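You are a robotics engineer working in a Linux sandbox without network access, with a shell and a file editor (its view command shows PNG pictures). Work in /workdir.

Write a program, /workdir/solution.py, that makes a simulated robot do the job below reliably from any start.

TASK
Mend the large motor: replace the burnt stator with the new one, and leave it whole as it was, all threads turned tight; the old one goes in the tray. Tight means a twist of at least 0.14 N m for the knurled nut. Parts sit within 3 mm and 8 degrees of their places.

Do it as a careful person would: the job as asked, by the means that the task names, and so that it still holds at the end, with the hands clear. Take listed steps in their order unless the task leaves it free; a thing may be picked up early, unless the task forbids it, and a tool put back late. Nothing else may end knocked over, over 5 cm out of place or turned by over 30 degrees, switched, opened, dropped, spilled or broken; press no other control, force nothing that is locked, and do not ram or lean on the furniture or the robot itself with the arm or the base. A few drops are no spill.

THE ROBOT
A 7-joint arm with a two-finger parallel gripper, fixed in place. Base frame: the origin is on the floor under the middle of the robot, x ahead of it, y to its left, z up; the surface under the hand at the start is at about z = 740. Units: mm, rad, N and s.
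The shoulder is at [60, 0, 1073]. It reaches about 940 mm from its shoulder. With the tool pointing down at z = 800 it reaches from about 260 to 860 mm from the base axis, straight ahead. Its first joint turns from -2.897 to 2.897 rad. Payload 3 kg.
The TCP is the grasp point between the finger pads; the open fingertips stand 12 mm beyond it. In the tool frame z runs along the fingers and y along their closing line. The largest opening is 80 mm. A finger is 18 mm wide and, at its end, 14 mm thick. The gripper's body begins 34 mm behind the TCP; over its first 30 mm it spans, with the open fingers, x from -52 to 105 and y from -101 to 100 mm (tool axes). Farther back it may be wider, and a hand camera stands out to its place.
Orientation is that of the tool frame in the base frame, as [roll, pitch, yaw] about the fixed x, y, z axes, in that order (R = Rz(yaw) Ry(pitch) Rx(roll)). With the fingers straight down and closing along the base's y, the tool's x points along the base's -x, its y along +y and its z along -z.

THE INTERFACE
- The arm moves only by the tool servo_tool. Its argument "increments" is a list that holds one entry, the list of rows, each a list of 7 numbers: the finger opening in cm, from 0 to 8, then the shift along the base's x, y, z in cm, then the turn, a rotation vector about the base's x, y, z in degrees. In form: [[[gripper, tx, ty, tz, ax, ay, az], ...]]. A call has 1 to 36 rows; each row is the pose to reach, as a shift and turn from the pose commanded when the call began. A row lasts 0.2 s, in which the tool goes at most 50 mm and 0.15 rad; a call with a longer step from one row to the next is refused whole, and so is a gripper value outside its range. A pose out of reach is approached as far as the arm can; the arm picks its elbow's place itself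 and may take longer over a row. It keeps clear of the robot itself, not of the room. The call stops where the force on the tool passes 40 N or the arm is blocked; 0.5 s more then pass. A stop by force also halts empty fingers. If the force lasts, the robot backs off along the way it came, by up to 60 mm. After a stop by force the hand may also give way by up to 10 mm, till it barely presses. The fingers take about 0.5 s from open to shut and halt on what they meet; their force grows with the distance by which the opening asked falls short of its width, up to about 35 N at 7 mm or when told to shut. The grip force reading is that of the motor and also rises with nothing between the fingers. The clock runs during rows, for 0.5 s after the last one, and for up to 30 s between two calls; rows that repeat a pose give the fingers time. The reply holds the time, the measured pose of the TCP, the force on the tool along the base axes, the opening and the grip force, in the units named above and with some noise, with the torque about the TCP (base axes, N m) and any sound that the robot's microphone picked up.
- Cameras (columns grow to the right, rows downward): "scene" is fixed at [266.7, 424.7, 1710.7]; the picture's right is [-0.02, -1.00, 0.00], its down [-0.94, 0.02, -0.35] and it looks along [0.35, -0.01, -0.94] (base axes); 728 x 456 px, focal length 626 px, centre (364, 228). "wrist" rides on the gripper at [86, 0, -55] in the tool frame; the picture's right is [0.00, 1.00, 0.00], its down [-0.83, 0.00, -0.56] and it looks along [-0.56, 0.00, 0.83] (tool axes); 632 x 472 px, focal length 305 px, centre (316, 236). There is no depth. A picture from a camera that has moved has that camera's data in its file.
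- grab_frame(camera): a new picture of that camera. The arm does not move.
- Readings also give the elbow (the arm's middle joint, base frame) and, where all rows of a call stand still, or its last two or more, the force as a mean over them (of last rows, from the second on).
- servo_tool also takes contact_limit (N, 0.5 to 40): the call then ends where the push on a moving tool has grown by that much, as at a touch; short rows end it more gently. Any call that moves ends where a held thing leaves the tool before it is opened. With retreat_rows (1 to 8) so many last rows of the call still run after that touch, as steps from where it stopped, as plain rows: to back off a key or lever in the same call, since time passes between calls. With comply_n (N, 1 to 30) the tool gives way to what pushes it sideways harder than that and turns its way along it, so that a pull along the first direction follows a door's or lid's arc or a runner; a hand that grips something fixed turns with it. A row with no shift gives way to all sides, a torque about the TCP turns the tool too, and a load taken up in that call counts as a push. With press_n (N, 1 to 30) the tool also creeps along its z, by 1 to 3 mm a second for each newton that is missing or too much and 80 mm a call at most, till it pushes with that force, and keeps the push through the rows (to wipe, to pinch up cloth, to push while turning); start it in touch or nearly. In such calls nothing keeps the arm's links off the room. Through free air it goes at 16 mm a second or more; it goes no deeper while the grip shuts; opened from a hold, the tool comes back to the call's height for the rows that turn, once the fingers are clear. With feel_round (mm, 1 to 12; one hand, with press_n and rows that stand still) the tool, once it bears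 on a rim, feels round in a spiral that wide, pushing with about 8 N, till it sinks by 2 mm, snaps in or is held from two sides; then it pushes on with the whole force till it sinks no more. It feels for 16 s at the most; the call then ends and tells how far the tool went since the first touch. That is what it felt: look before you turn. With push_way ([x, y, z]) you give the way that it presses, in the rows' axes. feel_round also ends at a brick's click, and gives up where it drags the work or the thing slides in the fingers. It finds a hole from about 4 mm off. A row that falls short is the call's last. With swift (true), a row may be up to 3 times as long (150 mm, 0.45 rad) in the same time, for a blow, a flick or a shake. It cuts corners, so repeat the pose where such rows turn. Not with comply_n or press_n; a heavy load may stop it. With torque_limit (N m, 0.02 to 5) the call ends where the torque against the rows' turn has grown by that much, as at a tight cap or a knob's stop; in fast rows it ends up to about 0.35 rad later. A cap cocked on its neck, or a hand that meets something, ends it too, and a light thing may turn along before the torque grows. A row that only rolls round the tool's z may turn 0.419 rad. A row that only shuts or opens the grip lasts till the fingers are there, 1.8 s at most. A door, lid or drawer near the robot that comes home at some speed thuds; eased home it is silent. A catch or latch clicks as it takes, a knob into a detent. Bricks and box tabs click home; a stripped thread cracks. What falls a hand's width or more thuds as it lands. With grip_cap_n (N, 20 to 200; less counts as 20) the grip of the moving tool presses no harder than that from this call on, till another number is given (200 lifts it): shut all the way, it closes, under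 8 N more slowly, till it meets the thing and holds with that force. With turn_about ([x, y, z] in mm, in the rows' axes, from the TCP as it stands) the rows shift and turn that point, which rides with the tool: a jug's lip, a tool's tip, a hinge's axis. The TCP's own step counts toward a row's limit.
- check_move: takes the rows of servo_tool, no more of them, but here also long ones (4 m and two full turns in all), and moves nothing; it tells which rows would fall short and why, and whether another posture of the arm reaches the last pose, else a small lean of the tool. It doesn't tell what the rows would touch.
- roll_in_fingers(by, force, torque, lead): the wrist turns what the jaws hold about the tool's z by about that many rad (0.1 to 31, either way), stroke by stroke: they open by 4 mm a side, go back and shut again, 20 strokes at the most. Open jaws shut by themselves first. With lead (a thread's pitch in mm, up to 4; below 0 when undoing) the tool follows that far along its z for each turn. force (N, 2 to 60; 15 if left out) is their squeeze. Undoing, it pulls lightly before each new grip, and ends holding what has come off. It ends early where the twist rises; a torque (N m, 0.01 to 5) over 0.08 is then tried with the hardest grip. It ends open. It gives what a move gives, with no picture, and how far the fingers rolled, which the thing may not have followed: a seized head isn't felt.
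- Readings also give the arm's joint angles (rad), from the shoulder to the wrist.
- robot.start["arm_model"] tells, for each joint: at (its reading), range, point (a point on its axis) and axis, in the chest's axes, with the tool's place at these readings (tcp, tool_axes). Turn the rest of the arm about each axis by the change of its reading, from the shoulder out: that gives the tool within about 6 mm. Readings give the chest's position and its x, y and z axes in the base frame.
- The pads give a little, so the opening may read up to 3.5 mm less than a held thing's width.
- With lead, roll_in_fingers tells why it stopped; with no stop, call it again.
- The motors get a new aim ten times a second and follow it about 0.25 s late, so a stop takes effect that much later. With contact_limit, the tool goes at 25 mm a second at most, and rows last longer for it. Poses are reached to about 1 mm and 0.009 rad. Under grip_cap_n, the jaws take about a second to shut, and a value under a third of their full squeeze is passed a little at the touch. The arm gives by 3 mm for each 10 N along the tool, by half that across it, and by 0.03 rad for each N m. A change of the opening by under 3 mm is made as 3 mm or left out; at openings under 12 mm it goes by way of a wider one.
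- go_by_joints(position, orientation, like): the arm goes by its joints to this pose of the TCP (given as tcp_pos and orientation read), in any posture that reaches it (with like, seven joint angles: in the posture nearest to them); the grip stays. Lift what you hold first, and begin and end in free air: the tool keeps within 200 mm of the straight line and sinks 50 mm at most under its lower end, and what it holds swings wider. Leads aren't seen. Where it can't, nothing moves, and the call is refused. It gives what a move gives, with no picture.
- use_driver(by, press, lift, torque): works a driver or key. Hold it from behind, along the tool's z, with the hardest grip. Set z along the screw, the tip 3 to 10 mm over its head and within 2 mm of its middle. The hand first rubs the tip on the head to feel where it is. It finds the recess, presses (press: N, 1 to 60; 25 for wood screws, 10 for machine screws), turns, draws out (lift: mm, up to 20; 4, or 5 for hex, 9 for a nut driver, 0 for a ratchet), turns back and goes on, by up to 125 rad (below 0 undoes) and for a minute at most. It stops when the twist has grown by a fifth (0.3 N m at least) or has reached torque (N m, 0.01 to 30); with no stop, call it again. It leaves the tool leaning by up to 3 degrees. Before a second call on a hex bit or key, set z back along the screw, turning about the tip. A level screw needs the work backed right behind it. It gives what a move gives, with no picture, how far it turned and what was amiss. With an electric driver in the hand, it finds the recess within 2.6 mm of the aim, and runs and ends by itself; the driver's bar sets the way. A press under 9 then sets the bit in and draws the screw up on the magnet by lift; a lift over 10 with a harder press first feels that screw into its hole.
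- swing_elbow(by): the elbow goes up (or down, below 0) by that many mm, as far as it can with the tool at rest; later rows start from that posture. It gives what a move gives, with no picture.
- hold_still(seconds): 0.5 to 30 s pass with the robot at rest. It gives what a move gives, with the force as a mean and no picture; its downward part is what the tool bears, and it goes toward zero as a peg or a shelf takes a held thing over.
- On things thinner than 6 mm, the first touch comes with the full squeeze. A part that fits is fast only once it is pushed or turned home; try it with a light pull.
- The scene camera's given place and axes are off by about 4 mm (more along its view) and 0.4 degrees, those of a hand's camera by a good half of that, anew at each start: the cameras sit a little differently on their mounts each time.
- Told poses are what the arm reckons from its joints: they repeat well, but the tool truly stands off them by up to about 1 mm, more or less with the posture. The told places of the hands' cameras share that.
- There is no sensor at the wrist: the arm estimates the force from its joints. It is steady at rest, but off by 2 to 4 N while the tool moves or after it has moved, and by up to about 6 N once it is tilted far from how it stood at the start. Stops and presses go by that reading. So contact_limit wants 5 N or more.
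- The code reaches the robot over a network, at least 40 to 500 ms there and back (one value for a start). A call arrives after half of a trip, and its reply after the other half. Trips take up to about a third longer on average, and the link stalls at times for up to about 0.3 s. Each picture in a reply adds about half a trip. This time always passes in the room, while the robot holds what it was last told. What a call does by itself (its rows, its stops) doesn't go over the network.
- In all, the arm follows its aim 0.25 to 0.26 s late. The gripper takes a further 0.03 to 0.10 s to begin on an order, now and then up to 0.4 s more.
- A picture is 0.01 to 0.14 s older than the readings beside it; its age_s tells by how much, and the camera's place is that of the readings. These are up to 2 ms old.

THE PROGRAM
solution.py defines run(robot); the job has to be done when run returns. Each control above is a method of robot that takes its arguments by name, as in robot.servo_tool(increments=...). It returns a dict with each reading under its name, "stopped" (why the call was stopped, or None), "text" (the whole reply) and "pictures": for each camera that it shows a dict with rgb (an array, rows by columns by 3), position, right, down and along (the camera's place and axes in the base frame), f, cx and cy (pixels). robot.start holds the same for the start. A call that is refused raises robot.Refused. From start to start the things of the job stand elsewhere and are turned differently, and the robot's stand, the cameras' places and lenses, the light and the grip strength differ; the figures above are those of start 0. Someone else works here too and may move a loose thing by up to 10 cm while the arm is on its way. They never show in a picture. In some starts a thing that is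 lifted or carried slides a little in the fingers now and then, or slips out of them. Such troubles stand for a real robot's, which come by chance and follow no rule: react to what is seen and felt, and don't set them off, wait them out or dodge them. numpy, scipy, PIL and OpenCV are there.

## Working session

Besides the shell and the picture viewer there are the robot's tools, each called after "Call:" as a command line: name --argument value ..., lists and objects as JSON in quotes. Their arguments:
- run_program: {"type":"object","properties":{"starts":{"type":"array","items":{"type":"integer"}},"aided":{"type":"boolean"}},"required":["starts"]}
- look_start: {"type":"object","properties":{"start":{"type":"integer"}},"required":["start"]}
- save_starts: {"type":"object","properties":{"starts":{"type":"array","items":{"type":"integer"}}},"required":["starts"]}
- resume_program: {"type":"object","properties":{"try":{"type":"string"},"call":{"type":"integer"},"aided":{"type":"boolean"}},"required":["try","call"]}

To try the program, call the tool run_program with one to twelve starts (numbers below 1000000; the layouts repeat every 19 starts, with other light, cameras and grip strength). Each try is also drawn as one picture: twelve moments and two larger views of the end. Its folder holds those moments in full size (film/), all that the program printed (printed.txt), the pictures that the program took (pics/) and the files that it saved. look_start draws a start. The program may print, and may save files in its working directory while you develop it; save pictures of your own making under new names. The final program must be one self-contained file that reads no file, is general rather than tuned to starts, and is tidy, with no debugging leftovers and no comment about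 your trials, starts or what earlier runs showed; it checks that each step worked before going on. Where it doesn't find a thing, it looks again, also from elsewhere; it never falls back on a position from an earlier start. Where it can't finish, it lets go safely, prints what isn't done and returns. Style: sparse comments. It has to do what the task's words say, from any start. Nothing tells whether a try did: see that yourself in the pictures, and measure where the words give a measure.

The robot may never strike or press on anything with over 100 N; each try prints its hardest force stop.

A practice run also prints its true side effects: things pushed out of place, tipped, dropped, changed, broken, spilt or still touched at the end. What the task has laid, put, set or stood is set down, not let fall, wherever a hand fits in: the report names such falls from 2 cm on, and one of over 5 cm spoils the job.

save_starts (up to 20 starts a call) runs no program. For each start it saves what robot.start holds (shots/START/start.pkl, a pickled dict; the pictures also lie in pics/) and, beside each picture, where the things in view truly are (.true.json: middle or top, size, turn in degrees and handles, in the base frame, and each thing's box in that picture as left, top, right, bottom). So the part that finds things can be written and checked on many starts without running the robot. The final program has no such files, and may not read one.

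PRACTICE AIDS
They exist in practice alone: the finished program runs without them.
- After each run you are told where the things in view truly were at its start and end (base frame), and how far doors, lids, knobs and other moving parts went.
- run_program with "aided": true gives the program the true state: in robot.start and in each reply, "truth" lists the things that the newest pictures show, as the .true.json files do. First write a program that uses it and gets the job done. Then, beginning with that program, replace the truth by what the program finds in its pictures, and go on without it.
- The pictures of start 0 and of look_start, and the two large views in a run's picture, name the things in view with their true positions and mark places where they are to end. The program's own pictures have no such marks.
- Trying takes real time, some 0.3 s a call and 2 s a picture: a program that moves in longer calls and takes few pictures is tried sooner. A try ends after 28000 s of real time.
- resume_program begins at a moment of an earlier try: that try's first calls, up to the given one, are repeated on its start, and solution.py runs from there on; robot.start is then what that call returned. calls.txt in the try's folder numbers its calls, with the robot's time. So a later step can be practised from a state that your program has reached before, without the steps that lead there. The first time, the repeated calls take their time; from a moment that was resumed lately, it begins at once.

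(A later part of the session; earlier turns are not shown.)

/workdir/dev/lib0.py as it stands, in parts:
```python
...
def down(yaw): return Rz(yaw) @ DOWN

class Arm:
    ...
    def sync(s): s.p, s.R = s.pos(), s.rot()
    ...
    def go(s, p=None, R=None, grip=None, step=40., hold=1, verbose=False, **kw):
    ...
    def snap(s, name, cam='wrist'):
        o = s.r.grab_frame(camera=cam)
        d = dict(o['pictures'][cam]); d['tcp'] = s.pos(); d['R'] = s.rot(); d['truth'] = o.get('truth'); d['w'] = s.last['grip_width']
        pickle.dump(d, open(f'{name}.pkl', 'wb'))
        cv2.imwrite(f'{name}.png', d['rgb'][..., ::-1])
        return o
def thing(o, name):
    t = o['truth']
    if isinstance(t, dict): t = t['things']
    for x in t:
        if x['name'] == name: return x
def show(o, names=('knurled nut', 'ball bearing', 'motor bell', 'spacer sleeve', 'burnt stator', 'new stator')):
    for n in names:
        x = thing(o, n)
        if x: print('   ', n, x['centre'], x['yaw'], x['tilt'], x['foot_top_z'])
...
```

View /workdir/runs/003_start0/film.png

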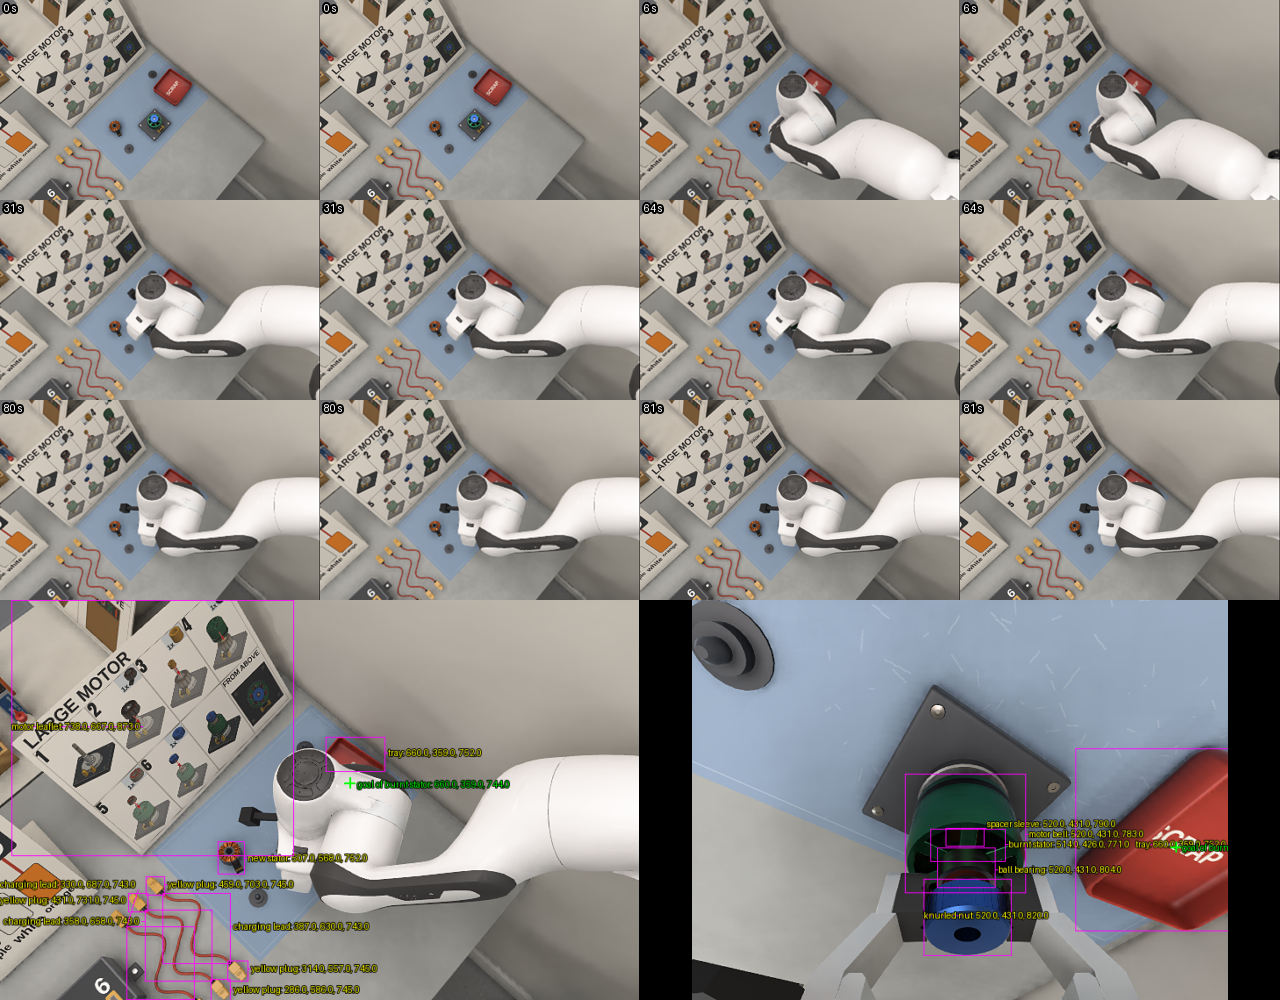

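```bash
cd /workdir; cat > dev/geo.py <<'EOF'
import numpy as np, cv2, pickle, json
def Rz(a): c,s=np.cos(a),np.sin(a); return np.array([[c,-s,0],[s,c,0],[0,0,1.]])
def proj(c,P):
    d=np.asarray(P,float)-c['position']; z=d@c['along']
    return np.stack([c['cx']+c['f']*(d@c['right'])/z, c['cy']+c['f']*(d@c['down'])/z],-1)
def back(c,px,z):
    px=np.asarray(px,float)
    d=np.asarray(c['along'])+((px[...,0:1]-c['cx'])*c['right']+(px[...,1:2]-c['cy'])*c['down'])/c['f']
    return c['position']+d*((z-c['position'][2])/d[...,2:3])
def rect(c,M,psi,z,u0,u1,v0,v1,s):
    U,V=np.meshgrid(np.arange(u0,u1,1/s),np.arange(v1,v0,-1/s))
    P=np.stack([U,V,0*U],-1)@Rz(psi).T+[M[0],M[1],z]
    p=proj(c,P).astype(np.float32)
    return cv2.remap(c['rgb'],p[...,0],p[...,1],cv2.INTER_CUBIC)
def truth(i):
    t=json.load(open(f'/workdir/shots/{i}/pics/000_scene.true.json'))['things']+json.load(open(f'/workdir/shots/{i}/pics/000_wrist.true.json'))['things']
    return {x['name']:x for x in t}
def start(i): return pickle.load(open(f'/workdir/shots/{i}/start.pkl','rb'))
EOF
python3 -c "
import sys; sys.path.insert(0,'dev')
from geo import *
ims=[]
for i in range(19):
    t=truth(i); d=start(i); M=np.array(t['knurled nut']['centre']); psi=np.radians(t['knurled nut']['yaw'])
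    L=lambda p:(Rz(-psi)@(np.array(p)-M))[:2].round()
    print(i,'psi',t['knurled nut']['yaw'],'M',M[:2],'shoulder',L([60,0,0]),'tcp',L(d['tcp_pos']),d['tcp_pos'][2],'stator',L(t['new stator']['centre']),(t['new stator']['yaw']-np.degrees(psi)+180)%360-180,'tray',L(t['scrap']['top']),t['scrap']['yaw']-np.degrees(psi), np.round(d['joint angles'],1), 'leaflet' , (L(t['motor leaflet']['centre']),t['motor leaflet']['size'],t['motor leaflet']['yaw']-np.degrees(psi),t['motor leaflet']['foot_top_z']) if 'motor leaflet' in t else '')
    if i in (0,6,13,16):
        im=rect(d['pictures']['scene'],M,psi,740,-350,300,-300,350,1.1)
        for k in range(-300,301,100):
            cv2.line(im,(int((k+350)*1.1),0),(int((k+350)*1.1),800),(255,255,0),1); cv2.line(im,(0,int((350-k)*1.1)),(800,int((350-k)*1.1)),(255,255,0),1)
        ims.append(im)
cv2.imwrite('/tmp/a.png',np.vstack([np.hstack(ims[:2]),np.hstack(ims[2:])])[...,::-1])
d=pickle.load(open('runs/003_start0/n3.pkl','rb'));print([x for x in d['truth'] if 'leaf' in x['name']])
"
```

```text
0 psi -45.0 M [520. 431.] shoulder [ -21. -630.] tcp [-331. -187.] 1012.6 stator [-106.   88.] -16.0 tray [150.  48.] 6.0 [1.4 0.  0.  2.2 0.  0.9 1.4] leaflet 
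1 psi 0.0 M [163. 672.] shoulder [-103. -672.] tcp [ 129. -284.] 1117.2 stator [-29.  72.] 147.0 tray [100. -66.] -2.0 [ 1.2 -0.3 -0.2  2.3 -0.1  1.2  1.1] leaflet 
2 psi -45.0 M [626. 395.] shoulder [-121. -680.] tcp [-129. -177.] 1044.5 stator [ -42. -115.] 124.0 tray [120. -25.] -22.0 [ 0.8 -0.1  0.   2.3  0.   1.   0.8] leaflet 
3 psi -45.0 M [661. 431.] shoulder [-120. -730.] tcp [-293. -359.] 1076.4 stator [ -62. -103.] -89.0 tray [139. -13.] -26.0 [ 1.2 -0.4  0.   2.5  0.   1.1  1.2] leaflet 
4 psi 0.0 M [213. 572.] shoulder [-153. -572.] tcp [-79. -98.] 1031.1 stator [-12. 178.] 16.0 tray [ 109. -103.] 15.0 [ 1.3 -0.2  0.1  2.4  0.   0.9  1.4] leaflet 
5 psi -90.0 M [672. -63.] shoulder [ -63. -612.] tcp [-330. -248.] 1118.2 stator [-42. 181.] -89.0 tray [134.   4.] -9.0 [ 0.6 -0.3  0.   2.3  0.   1.2  0.6] leaflet 
6 psi -45.0 M [590. 431.] shoulder [ -70. -680.] tcp [ 118. -478.] 1111.9 stator [-154.   -8.] 177.0 tray [141.  -1.] -5.0 [ 0.  -0.9  0.   2.7  0.   1.3  0. ] leaflet 
7 psi -90.0 M [ 572. -163.] shoulder [-163. -512.] tcp [-205.  -47.] 1094.7 stator [-154.  121.] 45.0 tray [123.  44.] -19.0 [ 0.1 -0.3  0.   2.3  0.   1.1  0.1] leaflet 
8 psi -45.0 M [661. 431.] shoulder [-120. -730.] tcp [  27. -408.] 1075.5 stator [  25. -196.] -28.0 tray [100.  25.] -1.0 [ 0.4 -0.6 -0.1  2.6 -0.   1.1  0.4] leaflet 
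9 psi -90.0 M [ 672. -163.] shoulder [-163. -612.] tcp [  32. -184.] 1070.1 stator [-49.  92.] -115.0 tray [151. -20.] 2.0 [ 0.2 -0.3 -0.6  2.3 -0.2  1.1 -0.3] leaflet 
10 psi -45.0 M [555. 325.] shoulder [-120. -580.] tcp [-336. -166.] 1059.2 stator [ 12. 120.] -118.0 tray [142. -26.] 3.0 [ 1.3 -0.2  0.   2.4  0.   1.   1.3] leaflet 
11 psi -45.0 M [661. 431.] shoulder [-120. -730.] tcp [-416. -364.] 1116.9 stator [ -81. -116.] 28.0 tray [126.  35.] 26.0 [ 1.3 -0.3  0.2  2.2  0.1  1.2  1.4] leaflet 
12 psi -45.0 M [661. 431.] shoulder [-120. -730.] tcp [-190. -213.] 1023.0 stator [-121.  -64.] 123.0 tray [137.  31.] 4.0 [ 0.9 -0.   0.   2.2  0.   0.9  0.9] leaflet 
13 psi 0.0 M [213. 572.] shoulder [-153. -572.] tcp [-230. -162.] 1011.5 stator [  47. -158.] 119.0 tray [129. -39.] 18.0 [ 1.1 -0.4  0.7  2.6  0.3  0.9  1.5] leaflet 
14 psi -45.0 M [626. 395.] shoulder [-121. -680.] tcp [  95. -415.] 1034.0 stator [ -4. 115.] -106.0 tray [111. -66.] -15.0 [ 0.1 -0.6 -0.   2.8 -0.   1.   0.1] leaflet 
15 psi -45.0 M [520. 431.] shoulder [ -21. -630.] tcp [  74. -240.] 1057.0 stator [-45. 103.] 38.0 tray [122. -71.] 32.0 [ 0.5 -0.4  0.   2.6  0.   1.   0.5] leaflet 
16 psi -45.0 M [484. 395.] shoulder [ -21. -579.] tcp [ 144. -352.] 990.2 stator [-18. 108.] 76.0 tray [119.  27.] 30.0 [-0.3 -0.9  0.6  3.   0.5  1.1 -0.2] leaflet 
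17 psi -45.0 M [555. 325.] shoulder [-120. -580.] tcp [-153.  -80.] 1027.6 stator [ 71. 139.] -30.0 tray [148. -39.] 2.0 [ 0.8 -0.1  0.   2.3  0.   0.9  0.8] leaflet 
18 psi -45.0 M [520. 431.] shoulder [ -21. -630.] tcp [-315. -246.] 1049.4 stator [-49. 126.] -114.0 tray [153.  59.] 4.0 [ 1.3 -0.2  0.1  2.3  0.   1.   1.4] leaflet 
[{'name': 'motor leaflet', 'centre': [738.0, 667.0, 873.0], 'size': [420.0, 193.0, 265.0], 'yaw': -41.0, 'tilt': 0, 'foot_top_z': [740.0, 1005.0]}]
```

View /tmp/a.png

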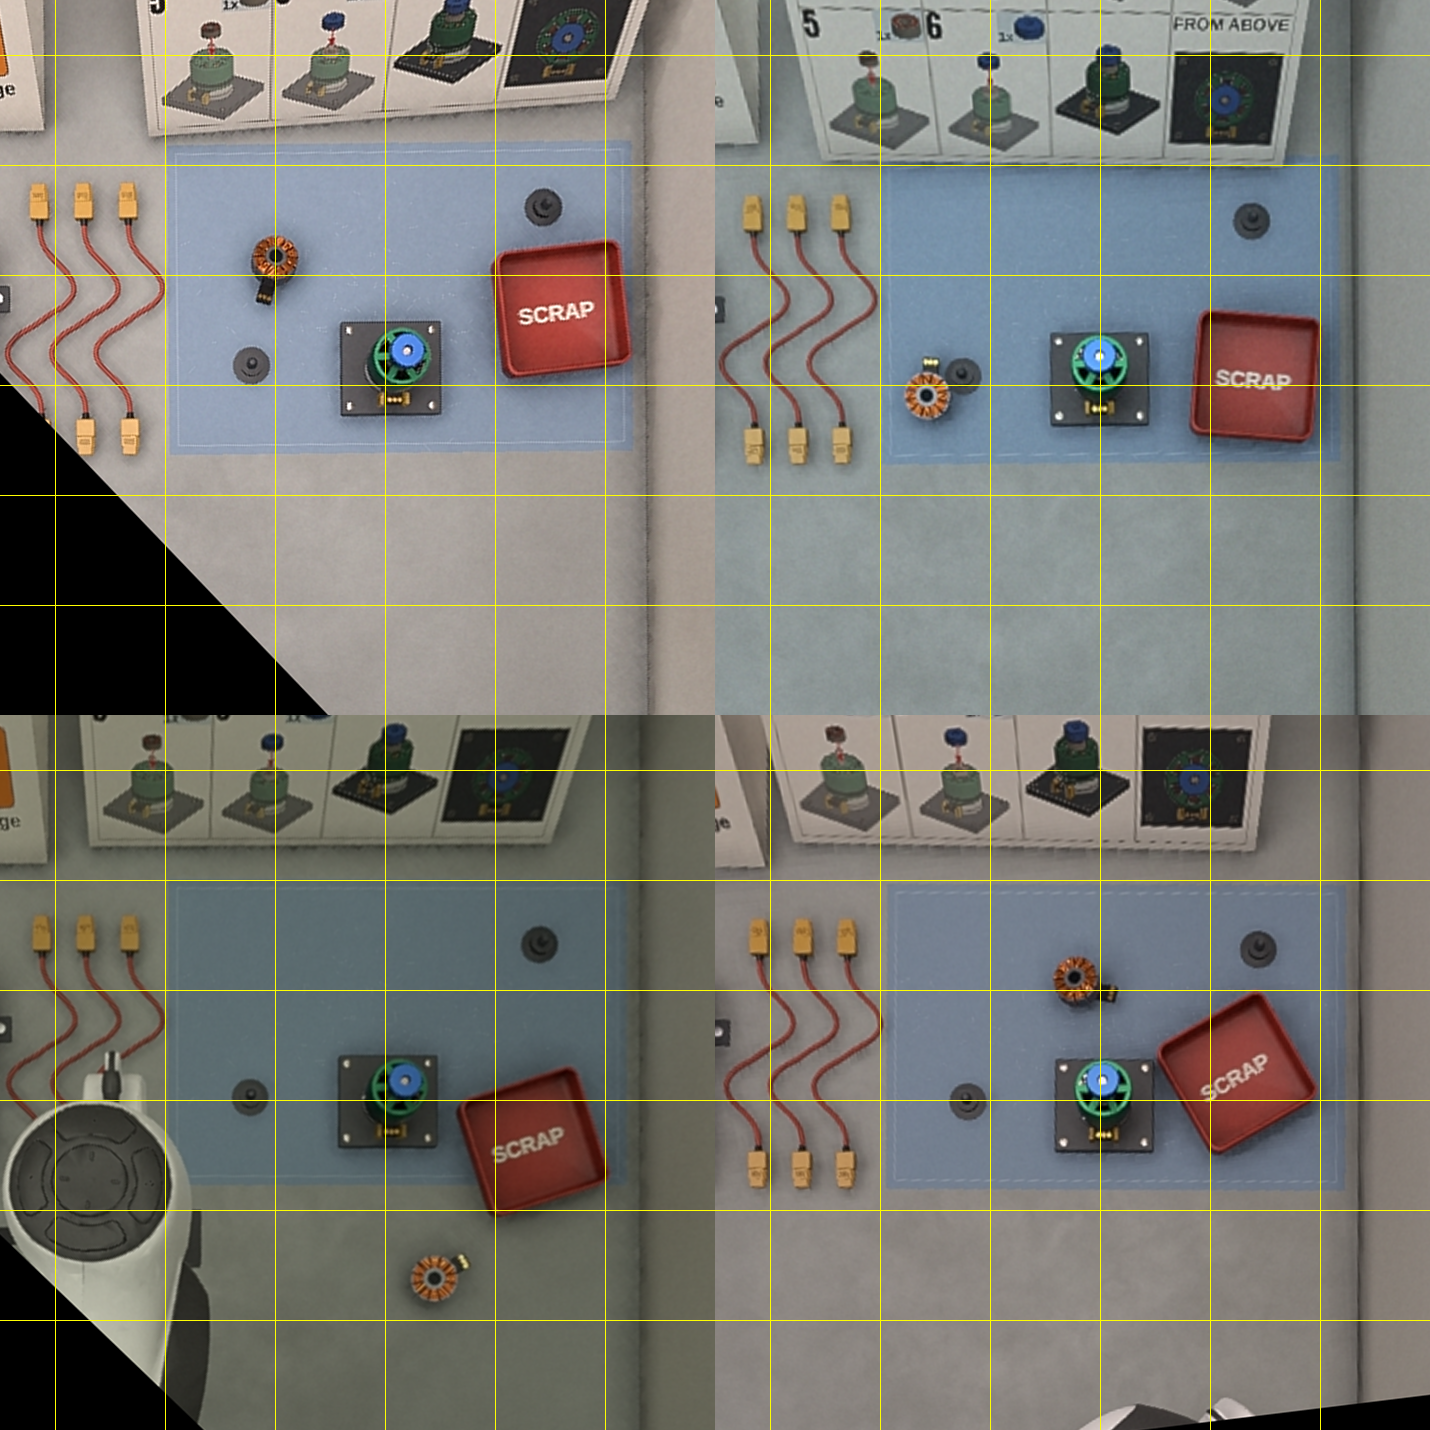

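```bash
cd /workdir; cat >> dev/lib0.py <<'EOF'
def path(a, pts, **kw):
    """pts: (p, yaw, grip) absolute, one row each"""
    rows = []
    for p, R, g in pts:
        rows.append([g / 10, *((np.asarray(p) - a.p) / 10), *np.degrees(Rot.from_matrix(R @ a.R.T).as_rotvec())])
    a.last = a.r.servo_tool(increments=[[[float(x) for x in r] for r in rows]], **kw)
    a.grip = pts[-1][2]
    if a.last['stopped']: a.sync()
    else: a.p, a.R = np.asarray(pts[-1][0], float), pts[-1][1]
    o = a.last
    print('path', np.round(a.p, 1), '->', o['tcp_pos'], o['orientation'], 'F', o['ft_force'], o.get('mean force'), 'T', o['torque'], 'w', o['grip_width'], o['grasp_force'], o['stopped'], 't', o['clock'], o['joint angles'], o.get('sound', ''))
    return o
EOF
cat dev/lib0.py > solution.py; cat >> solution.py <<'EOF'

def run(robot):
    a = Arm(robot)
    nut = thing(robot.start, 'knurled nut'); M = np.array(nut['centre']); psi = np.radians(nut['yaw'])
    y0 = psi + np.pi / 2
    a.go([M[0], M[1], 900], down(y0), grip=40)
    a.go([M[0], M[1], 840]); a.go([M[0], M[1], 818], step=10)
    z = 818.
    P = lambda z: [M[0], M[1], z]
    A = np.radians(120); n = 6
    for k in range(40):
        pts = [(P(z), down(y0 - A / 2 + (A if k else A / 2) * (1 - i / n)), 38) for i in range(1, n + 1)]
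        pts += [(P(z), down(y0 - A / 2), 0)] * 4
        pts += [(P(z + 1.25 / 3 * i / n), down(y0 - A / 2 + A * i / n), 0) for i in range(1, n + 1)]
        z += 1.25 / 3
        pts += [pts[-1]]
        path(a, pts)
        o = path(a, [(P(z + 1.5), a.R, 0), (P(z + 3), a.R, 0)] + [(P(z + 3), a.R, 0)] * 2)
        show(o, ['knurled nut'])
        if o['tcp_pos'][2] > z + 2.2 and o['mean force'][2] > -4: break
        path(a, [(P(z), a.R, 0)] * 2 + [(P(z), a.R, 38)] * 2)
    show(a.snap('off'))
    a.go(P(z + 25), step=5); a.go(R=down(y0))
    show(a.snap('off2'))
EOF
```

```text
(no output)
```

Call:
run_program --starts '[0]' --aided true

```text
start 0: the program ran to its end; ended at 152 s after 60 calls; force stops 0; side effects: mr nut is still touched; picture: runs/004_start0/film.png
truly, at the start (base frame, mm): new stator middle [507.0, 568.0, 752.0], turned -61.0 degrees; motor bell middle [520.0, 431.0, 783.0], turned -45.0 degrees; ball bearing middle [520.0, 431.0, 804.0], turned -45.0 degrees; knurled nut middle [520.0, 431.0, 817.0], turned -45.0 degrees; burnt stator middle [514.0, 426.0, 771.0], turned -45.0 degrees; scrap top [660.0, 359.0, 744.0], turned -39.0 degrees; yellow plug middle [257.0, 614.0, 745.0], turned -45.0 degrees; yellow plug middle [286.0, 586.0, 745.0], turned -45.0 degrees; yellow plug middle [314.0, 557.0, 745.0], turned -45.0 degrees; charging lead middle [330.0, 687.0, 743.0]; charging lead middle [358.0, 658.0, 743.0]; charging lead middle [387.0, 630.0, 743.0]; yellow plug middle [403.0, 760.0, 745.0], turned -45.0 degrees; yellow plug middle [431.0, 731.0, 745.0], turned -45.0 degrees; yellow plug middle [459.0, 703.0, 745.0], turned -45.0 degrees
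truly, at the end (base frame, mm): new stator middle [507.0, 568.0, 752.0], turned -61.0 degrees; spacer sleeve middle [520.0, 431.0, 790.0], turned -45.0 degrees; motor bell middle [520.0, 431.0, 783.0], turned -45.0 degrees; ball bearing middle [520.0, 431.0, 804.0], turned -45.0 degrees; knurled nut middle [519.0, 430.0, 849.0], turned -94.0 degrees; burnt stator middle [514.0, 426.0, 771.0], turned -45.0 degrees; scrap top [660.0, 359.0, 744.0], turned -39.0 degrees; tray middle [660.0, 359.0, 752.0], turned -39.0 degrees; charging lead middle [387.0, 630.0, 743.0]; yellow plug middle [314.0, 557.0, 745.0], turned -45.0 degrees; yellow plug middle [459.0, 703.0, 745.0], turned -45.0 degrees; charging lead middle [358.0, 658.0, 743.0]; yellow plug middle [286.0, 586.0, 745.0], turned -45.0 degrees; motor leaflet middle [738.0, 667.0, 873.0], turned -41.0 degrees; yellow plug middle [431.0, 731.0, 745.0], turned -45.0 degrees; charging lead middle [330.0, 687.0, 743.0]
0.674, 0.597, 0.084, 1.899, -0.079, 0.653, -1.031] 
    knurled nut [520.0, 431.0, 824.0] 84.0 0 [816.0, 831.0]
path [520.  431.  824.7] -> [520.2, 430.7, 824.7] [3.14, -0.002, -1.305] F [-0.6, -1.3, 0.1] [-0.89, -0.92, 0.03] T [-0.03, 0.07, 0.14] w 38.2 0.1 None t 132.3 [0.672, 0.597, 0.084, 1.899, -0.079, 0.653, -1.033] 
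path [520.  431.  825.1] -> [519.5, 431.3, 825.2] [-3.142, 0.003, -1.302] F [-3.4, -0.5, -0.6] None T [0.12, 0.22, -0.17] w 26.9 34.8 None t 137.1 [0.681, 0.595, 0.075, 1.902, -0.065, 0.646, -1.047] 
path [520.  431.  828.1] -> [519.5, 431.3, 825.2] [3.14, 0.004, -1.304] F [-2.8, 0.4, -5.3] [-2.68, 0.7, -5.34] T [0.15, 0.21, -0.17] w 26.9 35.0 None t 138.6 [0.681, 0.593, 0.075, 1.902, -0.063, 0.646, -1.044] 
    knurled nut [520.0, 431.0, 824.0] -154.0 0 [817.0, 832.0]
path [520.  431.  825.1] -> [520.5, 430.9, 824.6] [3.14, 0.004, -1.306] F [-1.0, 0.5, -2.2] [-1.48, 0.3, -1.75] T [-0.09, 0.24, -0.06] w 37.9 0.0 None t 140.1 [0.681, 0.597, 0.073, 1.901, -0.063, 0.646, -1.045] 
path [520.  431.  825.5] -> [519.7, 431.6, 825.1] [3.136, 0.0, -1.307] F [-3.1, 0.0, -0.4] None T [0.24, -0.14, 0.05] w 26.9 34.8 None t 144.8 [0.689, 0.597, 0.066, 1.895, -0.058, 0.656, -1.044] 
path [520.  431.  828.5] -> [520.5, 430.4, 828.5] [3.136, -0.002, -1.311] F [-0.7, -1.3, -2.4] [-0.89, -0.98, -2.33] T [0.15, -0.01, 0.1] w 26.9 34.3 None t 146.4 [0.688, 0.59, 0.066, 1.897, -0.058, 0.661, -1.042] 
    knurled nut [521.0, 429.0, 828.0] -34.0 0 [820.0, 835.0]
    knurled nut [521.0, 429.0, 828.0] -34.0 0 [820.0, 835.0]
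    ball bearing [520.0, 431.0, 804.0] -45.0 0 [800.0, 809.0]
    motor bell [520.0, 431.0, 783.0] -45.0 0 [766.0, 800.0]
    spacer sleeve [520.0, 431.0, 790.0] -45.0 0 [784.0, 796.0]
    burnt stator [514.0, 426.0, 771.0] -45.0 0 [758.0, 784.0]
    new stator [507.0, 568.0, 752.0] -61.0 10 [734.0, 769.0]
go [520.  431.  850.5] -> [519.9, 430.6, 850.0] [3.136, -0.002, -1.313] F [1.7, -0.2, -2.2] T [-0.05, 0.19, -0.05] w 26.9 35.0 None t 148.7 []
go [520.  431.  850.5] -> [520.0, 430.8, 850.0] [-3.14, 0.0, -2.351] F [0.8, -1.1, 0.2] T [0.04, 0.1, 0.05] w 26.9 34.6 None t 151.4 []
    knurled nut [519.0, 430.0, 849.0] -93.0 0 [842.0, 857.0]
    ball bearing [520.0, 431.0, 804.0] -45.0 0 [800.0, 809.0]
    motor bell [520.0, 431.0, 783.0] -45.0 0 [766.0, 800.0]
    spacer sleeve [520.0, 431.0, 790.0] -45.0 0 [784.0, 796.0]
    burnt stator [514.0, 426.0, 771.0] -45.0 0 [758.0, 784.0]
    new stator [507.0, 568.0, 752.0] -61.0 10 [734.0, 769.0]
```

```bash
cd /workdir; cut -c1-260 runs/004_start0/printed.txt
```

```text
go [520. 431. 900.] -> [520.3, 430.7, 899.7] [3.14, -0.002, -2.359] F [0.9, 0.9, -1.2] T [-0.14, 0.12, 0.07] w 40.1 0.1 None t 3.0 []
go [520. 431. 840.] -> [520.0, 430.9, 840.4] [3.14, -0.002, -2.359] F [1.0, -0.1, -1.6] T [0.03, 0.26, 0.01] w 40.1 0.0 None t 4.3 []
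go [520. 431. 818.] -> [520.3, 430.9, 817.9] [3.14, -0.002, -2.359] F [0.4, -0.6, -1.1] T [0.06, 0.19, 0.04] w 40.1 0.2 None t 5.8 []
path [520.  431.  818.4] -> [519.3, 431.6, 818.7] [3.14, -0.003, -1.302] F [-2.3, 1.2, -0.1] None T [0.16, 0.03, -0.1] w 27.6 35.1 None t 10.6 [0.677, 0.609, 0.08, 1.897, -0.08, 0.642, -1.033] 
path [520.  431.  821.4] -> [519.3, 431.6, 818.7] [3.14, -0.003, -1.302] F [-0.6, 2.4, -4.3] [-0.68, 2.48, -4.22] T [0.18, 0.01, -0.08] w 27.6 35.1 None t 12.1 [0.677, 0.609, 0.08, 1.897, -0.08, 0.642, -1.031] 
    knurled nut [520.0, 431.0, 817.0] 75.0 0 [810.0, 825.0]
path [520.  431.  818.4] -> [520.2, 430.5, 818.8] [-3.141, -0.003, -1.311] F [-0.2, -1.8, -0.7] [-0.49, -1.28, -0.67] T [0.21, 0.13, -0.08] w 38.4 0.1 None t 13.6 [0.677, 0.609, 0.079, 1.897, -0.079, 0.641, -1.028] 
path [520.  431.  818.8] -> [519.1, 431.7, 819.0] [3.14, 0.0, -1.304] F [-3.6, 2.4, -0.7] None T [0.09, 0.14, -0.03] w 27.4 35.0 None t 18.3 [0.668, 0.609, 0.087, 1.897, -0.082, 0.642, -1.031] 
path [520.  431.  821.8] -> [519.1, 431.7, 819.0] [3.138, 0.0, -1.304] F [-2.1, 3.5, -4.7] [-2.07, 3.54, -4.75] T [0.09, 0.1, -0.02] w 27.4 35.5 None t 19.8 [0.668, 0.607, 0.087, 1.897, -0.082, 0.642, -1.031] 
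    knurled nut [520.0, 431.0, 818.0] -164.0 0 [810.0, 825.0]
path [520.  431.  818.8] -> [520.2, 430.6, 819.2] [3.14, 0.0, -1.313] F [-1.8, 0.5, -1.0] [-2.12, 0.72, -1.05] T [-0.03, 0.13, 0.07] w 38.4 0.0 None t 21.6 [0.668, 0.607, 0.086, 1.897, -0.08, 0.642, -1.026] 
path [520.  431.  819.2] -> [519.3, 431.8, 819.5] [3.14, -0.002, -1.304] F [-3.2, 2.3, -0.5] None T [-0.04, -0.21, 0.02] w 27.4 34.7 None t 26.3 [0.681, 0.607, 0.077, 1.897, -0.073, 0.642, -1.037] 
path [520.  431.  822.2] -> [519.2, 431.8, 819.5] [3.138, -0.002, -1.304] F [-0.9, 4.2, -6.7] [-0.78, 4.33, -6.76] T [0.0, -0.24, 0.03] w 27.4 35.1 None t 27.9 [0.679, 0.607, 0.077, 1.897, -0.073, 0.644, -1.037] 
    knurled nut [520.0, 431.0, 818.0] -44.0 0 [811.0, 826.0]
path [520.  431.  819.2] -> [520.3, 430.7, 819.3] [3.138, -0.002, -1.312] F [-0.3, -0.9, -1.4] [-0.82, -0.45, -1.05] T [0.06, -0.12, 0.0] w 38.4 0.0 None t 29.4 [0.681, 0.607, 0.075, 1.895, -0.072, 0.644, -1.031] 
path [520.  431.  819.7] -> [519.3, 431.4, 819.8] [3.14, 0.002, -1.304] F [-1.8, -1.0, -0.3] None T [0.05, 0.14, -0.16] w 27.4 35.4 None t 34.1 [0.668, 0.606, 0.089, 1.899, -0.08, 0.641, -1.033] 
path [520.  431.  822.7] -> [519.3, 431.4, 819.8] [3.14, 0.002, -1.305] F [-1.8, 0.5, -7.5] [-1.52, 0.41, -7.1] T [0.04, 0.15, -0.12] w 27.4 35.1 None t 35.7 [0.668, 0.606, 0.087, 1.899, -0.08, 0.641, -1.031] 
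    knurled nut [520.0, 431.0, 819.0] 76.0 0 [811.0, 826.0]
path [520.  431.  819.7] -> [520.2, 430.4, 819.6] [3.14, 0.002, -1.305] F [-0.5, -0.6, -0.9] [-0.96, -0.75, -0.86] T [0.04, 0.13, -0.13] w 38.4 0.2 None t 37.4 [0.667, 0.607, 0.087, 1.899, -0.08, 0.641, -1.031] 
path [520.  431.  820.1] -> [519.6, 431.3, 820.0] [-3.14, -0.002, -1.302] F [-2.5, 2.6, 0.8] None T [0.03, 0.06, 0.03] w 27.4 34.9 None t 42.1 [0.689, 0.604, 0.068, 1.901, -0.068, 0.637, -1.04] 
path [520.  431.  823.1] -> [519.6, 431.3, 820.1] [-3.14, -0.002, -1.307] F [-1.4, 4.4, -5.7] [-1.42, 4.38, -5.78] T [0.07, 0.02, 0.01] w 27.4 35.5 None t 43.6 [0.689, 0.604, 0.066, 1.901, -0.068, 0.639, -1.037] 
    knurled nut [520.0, 431.0, 819.0] -163.0 0 [812.0, 827.0]
path [520.  431.  820.1] -> [520.2, 431.1, 820.2] [-3.14, -0.002, -1.307] F [0.0, -0.3, -0.6] [-0.86, -0.08, -0.07] T [0.04, 0.15, 0.02] w 38.4 0.0 None t 45.4 [0.688, 0.606, 0.066, 1.899, -0.068, 0.641, -1.037] 
path [520.  431.  820.5] -> [519.4, 432.2, 821.0] [3.14, 0.0, -1.308] F [-1.1, 2.1, 1.0] None T [0.13, 0.03, 0.01] w 27.4 34.8 None t 50.1 [0.675, 0.604, 0.082, 1.897, -0.077, 0.646, -1.031] 
path [520.  431.  823.5] -> [519.4, 432.2, 821.0] [3.138, 0.0, -1.308] F [1.4, 4.0, -5.2] [1.35, 3.98, -5.23] T [0.17, 0.0, 0.02] w 27.4 35.0 None t 51.6 [0.674, 0.604, 0.082, 1.897, -0.077, 0.646, -1.031] 
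    knurled nut [520.0, 431.0, 820.0] -43.0 0 [812.0, 827.0]
path [520.  431.  820.5] -> [520.3, 430.8, 820.0] [3.138, 0.0, -1.305] F [0.4, -0.2, -1.2] [0.4, 0.31, -0.97] T [0.11, 0.06, -0.04] w 38.4 0.1 None t 53.2 [0.672, 0.607, 0.082, 1.897, -0.077, 0.644, -1.033] 
path [520.  431.  820.9] -> [519.5, 431.4, 820.3] [3.14, 0.004, -1.306] F [-1.7, 1.2, 0.7] None T [0.3, 0.08, -0.02] w 27.4 35.2 None t 58.0 [0.688, 0.604, 0.068, 1.901, -0.058, 0.639, -1.047] 
path [520.  431.  823.9] -> [519.5, 431.4, 820.3] [3.14, 0.004, -1.306] F [0.4, 3.0, -5.2] [0.49, 3.13, -5.25] T [0.34, 0.04, -0.05] w 27.4 35.0 None t 59.5 [0.688, 0.602, 0.068, 1.901, -0.058, 0.639, -1.045] 
    knurled nut [520.0, 431.0, 820.0] 78.0 0 [812.0, 827.0]
path [520.  431.  820.9] -> [520.2, 430.1, 820.7] [3.14, 0.004, -1.306] F [0.1, -0.5, 1.8] [-0.26, -0.19, 1.6] T [0.16, 0.12, 0.0] w 38.4 0.0 None t 61.0 [0.686, 0.604, 0.068, 1.901, -0.058, 0.639, -1.049] 
path [520.  431.  821.3] -> [519.3, 431.8, 821.8] [3.14, 0.004, -1.302] F [-4.0, 2.1, 1.8] None T [0.14, -0.13, 0.08] w 27.4 34.9 None t 65.7 [0.679, 0.602, 0.077, 1.901, -0.066, 0.642, -1.044] 
path [520.  431.  824.3] -> [519.3, 431.8, 821.8] [3.14, 0.004, -1.304] F [-1.5, 4.4, -4.5] [-1.58, 4.29, -4.42] T [0.16, -0.15, 0.05] w 27.4 35.1 None t 67.2 [0.679, 0.602, 0.077, 1.901, -0.066, 0.642, -1.042] 
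    knurled nut [520.0, 431.0, 820.0] -161.0 0 [813.0, 828.0]
path [520.  431.  821.3] -> [520.2, 430.5, 820.7] [3.14, 0.004, -1.312] F [-1.2, 1.8, -1.1] [-1.62, 1.76, -0.85] T [-0.03, -0.08, 0.09] w 38.4 0.0 None t 69.0 [0.679, 0.604, 0.075, 1.899, -0.063, 0.641, -1.037] 
path [520.  431.  821.7] -> [519.4, 431.5, 821.9] [3.14, -0.002, -1.302] F [-2.8, -3.1, -1.4] None T [0.16, 0.02, -0.08] w 27.4 35.8 None t 73.7 [0.675, 0.602, 0.08, 1.899, -0.077, 0.646, -1.037] 
path [520.  431.  824.7] -> [519.4, 431.5, 821.9] [3.14, -0.002, -1.306] F [-2.8, -2.1, -6.1] [-2.58, -1.98, -6.2] T [0.17, 0.0, -0.08] w 27.4 34.7 None t 75.2 [0.677, 0.602, 0.079, 1.899, -0.075, 0.646, -1.033] 
    knurled nut [520.0, 431.0, 821.0] -41.0 0 [813.0, 828.0]
path [520.  431.  821.7] -> [520.2, 431.2, 821.4] [3.14, -0.002, -1.306] F [0.4, -1.5, -0.6] [-0.52, -1.81, -1.35] T [0.08, 0.12, -0.03] w 38.4 0.0 None t 76.8 [0.677, 0.604, 0.079, 1.895, -0.075, 0.646, -1.033] 
path [520.  431.  822.2] -> [519.3, 431.9, 821.7] [-3.142, 0.0, -1.304] F [-2.4, 2.0, -1.8] None T [0.11, 0.01, 0.08] w 27.4 34.5 None t 81.5 [0.691, 0.6, 0.065, 1.901, -0.059, 0.642, -1.045] 
path [520.  431.  825.2] -> [519.4, 431.9, 821.8] [3.14, 0.0, -1.304] F [-0.4, 4.2, -7.7] [-0.29, 4.17, -7.85] T [0.11, -0.01, 0.05] w 27.4 35.3 None t 83.0 [0.691, 0.6, 0.065, 1.901, -0.059, 0.644, -1.044] 
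    knurled nut [520.0, 431.0, 821.0] 80.0 0 [814.0, 829.0]
path [520.  431.  822.2] -> [520.3, 430.7, 821.8] [3.14, 0.0, -1.312] F [-1.1, 0.9, -1.5] [-1.37, 0.98, -1.65] T [-0.07, 0.04, -0.02] w 38.4 0.1 None t 84.8 [0.691, 0.602, 0.063, 1.899, -0.058, 0.644, -1.038] 
path [520.  431.  822.6] -> [519.3, 431.9, 823.0] [3.141, -0.004, -1.302] F [-2.0, 0.3, -3.1] None T [0.3, 0.08, -0.02] w 27.4 35.3 None t 89.5 [0.688, 0.6, 0.07, 1.899, -0.068, 0.648, -1.038] 
path [520.  431.  825.6] -> [519.2, 431.9, 823.0] [3.14, -0.003, -1.304] F [-0.5, 1.8, -7.4] [-0.38, 1.75, -7.37] T [0.32, 0.07, -0.05] w 27.4 34.8 None t 91.0 [0.688, 0.6, 0.07, 1.899, -0.068, 0.648, -1.038] 
    knurled nut [520.0, 431.0, 822.0] -160.0 0 [814.0, 829.0]
path [520.  431.  822.6] -> [520.1, 430.8, 822.8] [3.14, -0.003, -1.313] F [-0.4, -1.3, -3.5] [-0.66, -1.01, -3.42] T [0.19, 0.16, 0.03] w 38.4 0.1 None t 92.6 [0.688, 0.6, 0.066, 1.899, -0.066, 0.648, -1.033] 
path [520. 431. 823.] -> [519.5, 431.8, 823.1] [3.14, 0.002, -1.305] F [-2.3, 2.5, -1.0] None T [0.17, 0.08, -0.13] w 27.4 35.4 None t 97.3 [0.679, 0.599, 0.077, 1.901, -0.07, 0.646, -1.038] 
path [520. 431. 826.] -> [519.5, 431.8, 823.2] [3.14, 0.002, -1.307] F [-0.7, 4.0, -5.3] [-0.65, 4.03, -5.23] T [0.18, 0.06, -0.18] w 27.4 34.9 None t 98.8 [0.679, 0.599, 0.077, 1.901, -0.07, 0.646, -1.037] 
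    knurled nut [520.0, 431.0, 822.0] -39.0 0 [815.0, 830.0]
path [520. 431. 823.] -> [520.3, 430.7, 823.1] [3.14, 0.002, -1.307] F [-0.3, 0.4, -1.0] [-0.56, 0.9, -0.98] T [0.1, 0.05, -0.13] w 38.4 0.1 None t 100.6 [0.677, 0.599, 0.077, 1.899, -0.068, 0.646, -1.038] 
path [520.  431.  823.4] -> [519.3, 431.6, 823.4] [3.14, -0.003, -1.306] F [-2.2, 1.9, 0.4] None T [0.08, 0.08, -0.01] w 27.4 35.5 None t 105.3 [0.668, 0.599, 0.089, 1.899, -0.086, 0.649, -1.025] 
path [520.  431.  826.4] -> [519.3, 431.6, 823.4] [3.14, -0.003, -1.308] F [-0.2, 4.0, -5.4] [-0.45, 4.08, -5.04] T [0.1, 0.03, -0.04] w 27.4 34.9 None t 106.8 [0.691, 0.599, 0.065, 1.899, -0.065, 0.649, -1.038] 
    knurled nut [520.0, 431.0, 822.0] 82.0 0 [815.0, 830.0]
path [520.  431.  823.4] -> [520.5, 430.7, 823.6] [3.14, -0.003, -1.308] F [-0.3, 0.1, -0.4] [-0.79, 0.47, -0.12] T [0.07, 0.14, -0.04] w 38.4 0.0 None t 108.5 [0.689, 0.599, 0.065, 1.899, -0.065, 0.649, -1.04] 
path [520.  431.  823.8] -> [519.5, 431.3, 823.8] [3.142, 0.0, -1.307] F [-0.5, 0.0, -1.1] None T [0.08, -0.05, 0.08] w 27.1 35.2 None t 113.2 [0.689, 0.597, 0.066, 1.901, -0.063, 0.646, -1.04] 
path [520.  431.  826.8] -> [519.5, 431.3, 823.8] [3.14, -0.002, -1.311] F [-2.8, 0.9, -7.9] [-2.57, 1.02, -7.72] T [0.08, -0.04, 0.04] w 27.1 35.2 None t 114.7 [0.689, 0.597, 0.066, 1.901, -0.061, 0.649, -1.038] 
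    knurled nut [520.0, 431.0, 823.0] -157.0 0 [815.0, 830.0]
path [520.  431.  823.8] -> [520.5, 431.3, 823.6] [3.14, -0.002, -1.311] F [-0.7, -1.1, -1.2] [-1.46, -0.79, -1.42] T [0.15, -0.06, 0.04] w 38.2 0.1 None t 116.4 [0.689, 0.599, 0.066, 1.897, -0.061, 0.649, -1.038] 
path [520.  431.  824.2] -> [519.4, 431.3, 824.2] [3.14, -0.002, -1.301] F [-1.3, 2.5, -0.9] None T [0.0, 0.11, -0.01] w 27.1 34.6 None t 121.1 [0.675, 0.597, 0.08, 1.899, -0.075, 0.649, -1.038] 
path [520.  431.  827.2] -> [519.4, 431.3, 824.2] [3.14, -0.002, -1.302] F [1.1, 4.7, -6.9] [0.92, 4.53, -6.92] T [0.02, 0.07, -0.05] w 27.1 35.0 None t 122.7 [0.675, 0.597, 0.08, 1.901, -0.075, 0.649, -1.037] 
    knurled nut [520.0, 431.0, 823.0] -36.0 0 [816.0, 831.0]
path [520.  431.  824.2] -> [520.4, 430.6, 824.1] [3.14, -0.002, -1.311] F [-0.3, 0.4, -1.0] [-0.46, 0.84, -1.05] T [-0.1, 0.13, -0.07] w 38.2 0.0 None t 124.4 [0.675, 0.597, 0.079, 1.899, -0.073, 0.649, -1.031] 
path [520.  431.  824.7] -> [519.3, 431.5, 824.8] [3.14, -0.002, -1.303] F [-2.4, 0.6, 0.2] None T [0.07, 0.06, 0.12] w 27.1 34.5 None t 129.1 [0.674, 0.597, 0.084, 1.899, -0.079, 0.651, -1.031] 
path [520.  431.  827.7] -> [519.3, 431.5, 824.8] [3.14, -0.002, -1.305] F [-0.7, 2.1, -4.0] [-0.81, 2.05, -3.95] T [0.06, 0.05, 0.09] w 27.1 34.4 None t 130.6 [0.674, 0.597, 0.084, 1.899, -0.079, 0.653, -1.031] 
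    knurled nut [520.0, 431.0, 824.0] 84.0 0 [816.0, 831.0]
path [520.  431.  824.7] -> [520.2, 430.7, 824.7] [3.14, -0.002, -1.305] F [-0.6, -1.3, 0.1] [-0.89, -0.92, 0.03] T [-0.03, 0.07, 0.14] w 38.2 0.1 None t 132.3 [0.672, 0.597, 0.084, 1.899, -0.079, 0.653, -1.033] 
path [520.  431.  825.1] -> [519.5, 431.3, 825.2] [-3.142, 0.003, -1.302] F [-3.4, -0.5, -0.6] None T [0.12, 0.22, -0.17] w 26.9 34.8 None t 137.1 [0.681, 0.595, 0.075, 1.902, -0.065, 0.646, -1.047] 
path [520.  431.  828.1] -> [519.5, 431.3, 825.2] [3.14, 0.004, -1.304] F [-2.8, 0.4, -5.3] [-2.68, 0.7, -5.34] T [0.15, 0.21, -0.17] w 26.9 35.0 None t 138.6 [0.681, 0.593, 0.075, 1.902, -0.063, 0.646, -1.044] 
    knurled nut [520.0, 431.0, 824.0] -154.0 0 [817.0, 832.0]
path [520.  431.  825.1] -> [520.5, 430.9, 824.6] [3.14, 0.004, -1.306] F [-1.0, 0.5, -2.2] [-1.48, 0.3, -1.75] T [-0.09, 0.24, -0.06] w 37.9 0.0 None t 140.1 [0.681, 0.597, 0.073, 1.901, -0.063, 0.646, -1.045] 
path [520.  431.  825.5] -> [519.7, 431.6, 825.1] [3.136, 0.0, -1.307] F [-3.1, 0.0, -0.4] None T [0.24, -0.14, 0.05] w 26.9 34.8 None t 144.8 [0.689, 0.597, 0.066, 1.895, -0.058, 0.656, -1.044] 
path [520.  431.  828.5] -> [520.5, 430.4, 828.5] [3.136, -0.002, -1.311] F [-0.7, -1.3, -2.4] [-0.89, -0.98, -2.33] T [0.15, -0.01, 0.1] w 26.9 34.3 None t 146.4 [0.688, 0.59, 0.066, 1.897, -0.058, 0.661, -1.042] 
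    knurled nut [521.0, 429.0, 828.0] -34.0 0 [820.0, 835.0]
    knurled nut [521.0, 429.0, 828.0] -34.0 0 [820.0, 835.0]
    ball bearing [520.0, 431.0, 804.0] -45.0 0 [800.0, 809.0]
    motor bell [520.0, 431.0, 783.0] -45.0 0 [766.0, 800.0]
    spacer sleeve [520.0, 431.0, 790.0] -45.0 0 [784.0, 796.0]
    burnt stator [514.0, 426.0, 771.0] -45.0 0 [758.0, 784.0]
    new stator [507.0, 568.0, 752.0] -61.0 10 [734.0, 769.0]
go [520.  431.  850.5] -> [519.9, 430.6, 850.0] [3.136, -0.002, -1.313] F [1.7, -0.2, -2.2] T [-0.05, 0.19, -0.05] w 26.9 35.0 None t 148.7 []
go [520.  431.  850.5] -> [520.0, 430.8, 850.0] [-3.14, 0.0, -2.351] F [0.8, -1.1, 0.2] T [0.04, 0.1, 0.05] w 26.9 34.6 None t 151.4 []
    knurled nut [519.0, 430.0, 849.0] -93.0 0 [842.0, 857.0]
    ball bearing [520.0, 431.0, 804.0] -45.0 0 [800.0, 809.0]
    motor bell [520.0, 431.0, 783.0] -45.0 0 [766.0, 800.0]
    spacer sleeve [520.0, 431.0, 790.0] -45.0 0 [784.0, 796.0]
    burnt stator [514.0, 426.0, 771.0] -45.0 0 [758.0, 784.0]
    new stator [507.0, 568.0, 752.0] -61.0 10 [734.0, 769.0]
```

```bash
cd /workdir; cat > dev/crop.py <<'EOF'
import sys, cv2, numpy as np
# out cols x y w h scale gamma files...
out=sys.argv[1]; cols,x,y,w,h=map(int,sys.argv[2:7]); s=float(sys.argv[7]); g=float(sys.argv[8]); fs=sys.argv[9:]
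ims=[]
for f in fs:
    i=cv2.imread(f)[y:y+h,x:x+w]; i=(255*(i/255.)**g).astype('uint8'); i=cv2.resize(i,None,fx=s,fy=s,interpolation=cv2.INTER_CUBIC)
    cv2.putText(i,f[-30:],(4,14),0,0.5,(0,255,255),1); ims.append(i)
while len(ims)%cols: ims.append(ims[0]*0)
cv2.imwrite(out,np.vstack([np.hstack(ims[k:k+cols]) for k in range(0,len(ims),cols)]))
EOF
cd runs/004_start0; python3 ../../dev/crop.py /tmp/a.png 2 200 160 240 310 2.5 0.7 off.png off2.png
```

```text
(no output)
```

View /tmp/a.png

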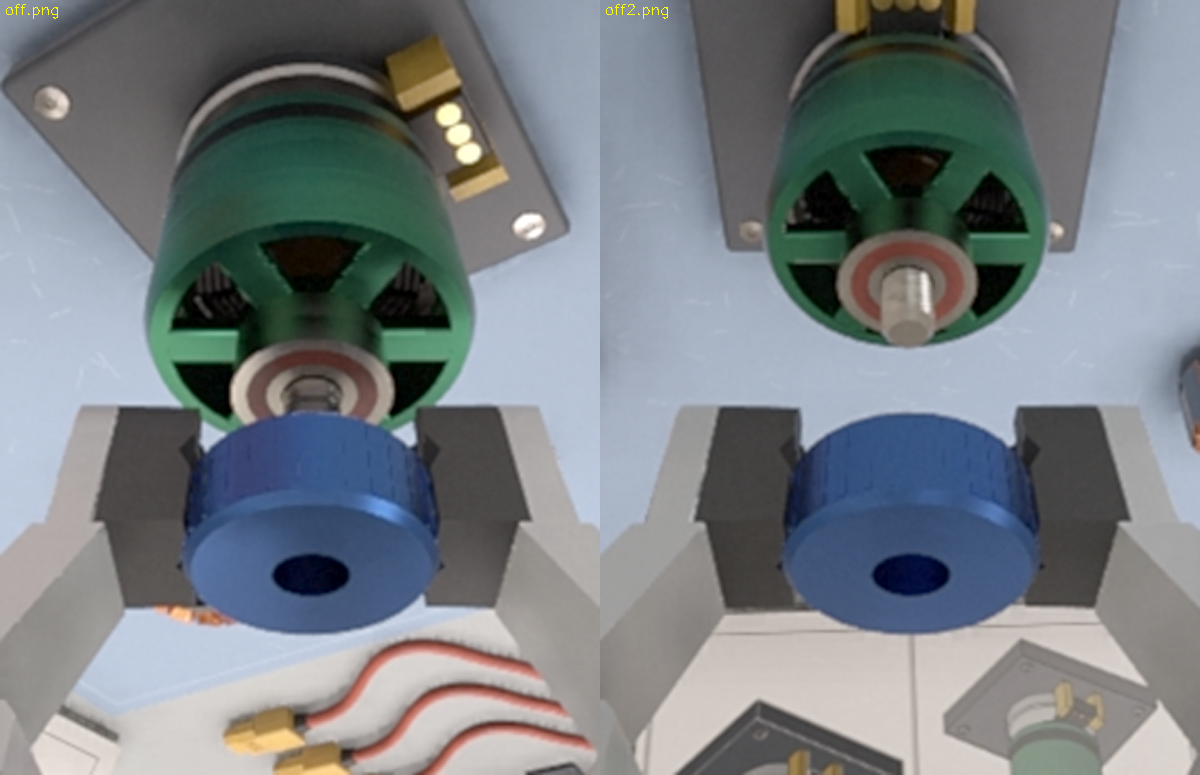

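```bash
cd /workdir; cat dev/lib0.py > solution.py; cat >> solution.py <<'EOF'

def run(robot):
    a = Arm(robot); a.grip = 0
    M = np.array([519.8, 431.2, 0]); psi = np.radians(-45)
    y0 = psi + np.pi / 2
    W = lambda u, v, z: M + Rz(psi) @ [u, v, z]
    def park(u, v, z, w, name):
        a.go(W(u, v, 860), down(y0)); a.go(W(u, v, z + 8))
        a.go(W(u, v, z - 5), step=2, contact_limit=6)
        a.go(grip=w + 16, hold=2); a.go(W(u, v, 790)); show(a.snap(name + '_p'), [name]); a.go(W(u, v, 860))
    def take(z, w, name):
        a.go(W(0, 0, 860), down(y0), grip=w + 14); a.go(W(0, 0, 835)); a.snap(name + '_0')
        a.go(W(0, 0, z), step=10); a.go(grip=0, hold=3)
        for dz in (4, 8, 16):
            a.go(W(0, 0, z + dz), step=2, hold=2)
        a.go(W(0, 0, 860), step=8); show(a.snap(name + '_1'), [name])
    park(-140, -140, 753, 28, 'knurled nut')
    take(813, 22, 'ball bearing'); park(-70, -140, 753, 22, 'ball bearing')
    take(792, 50, 'motor bell'); park(-140, -220, 766, 50, 'motor bell')
    take(797, 17, 'spacer sleeve'); park(0, -140, 753, 17, 'spacer sleeve')
    take(778, 41, 'burnt stator')
EOF
```

```text
(no output)
```

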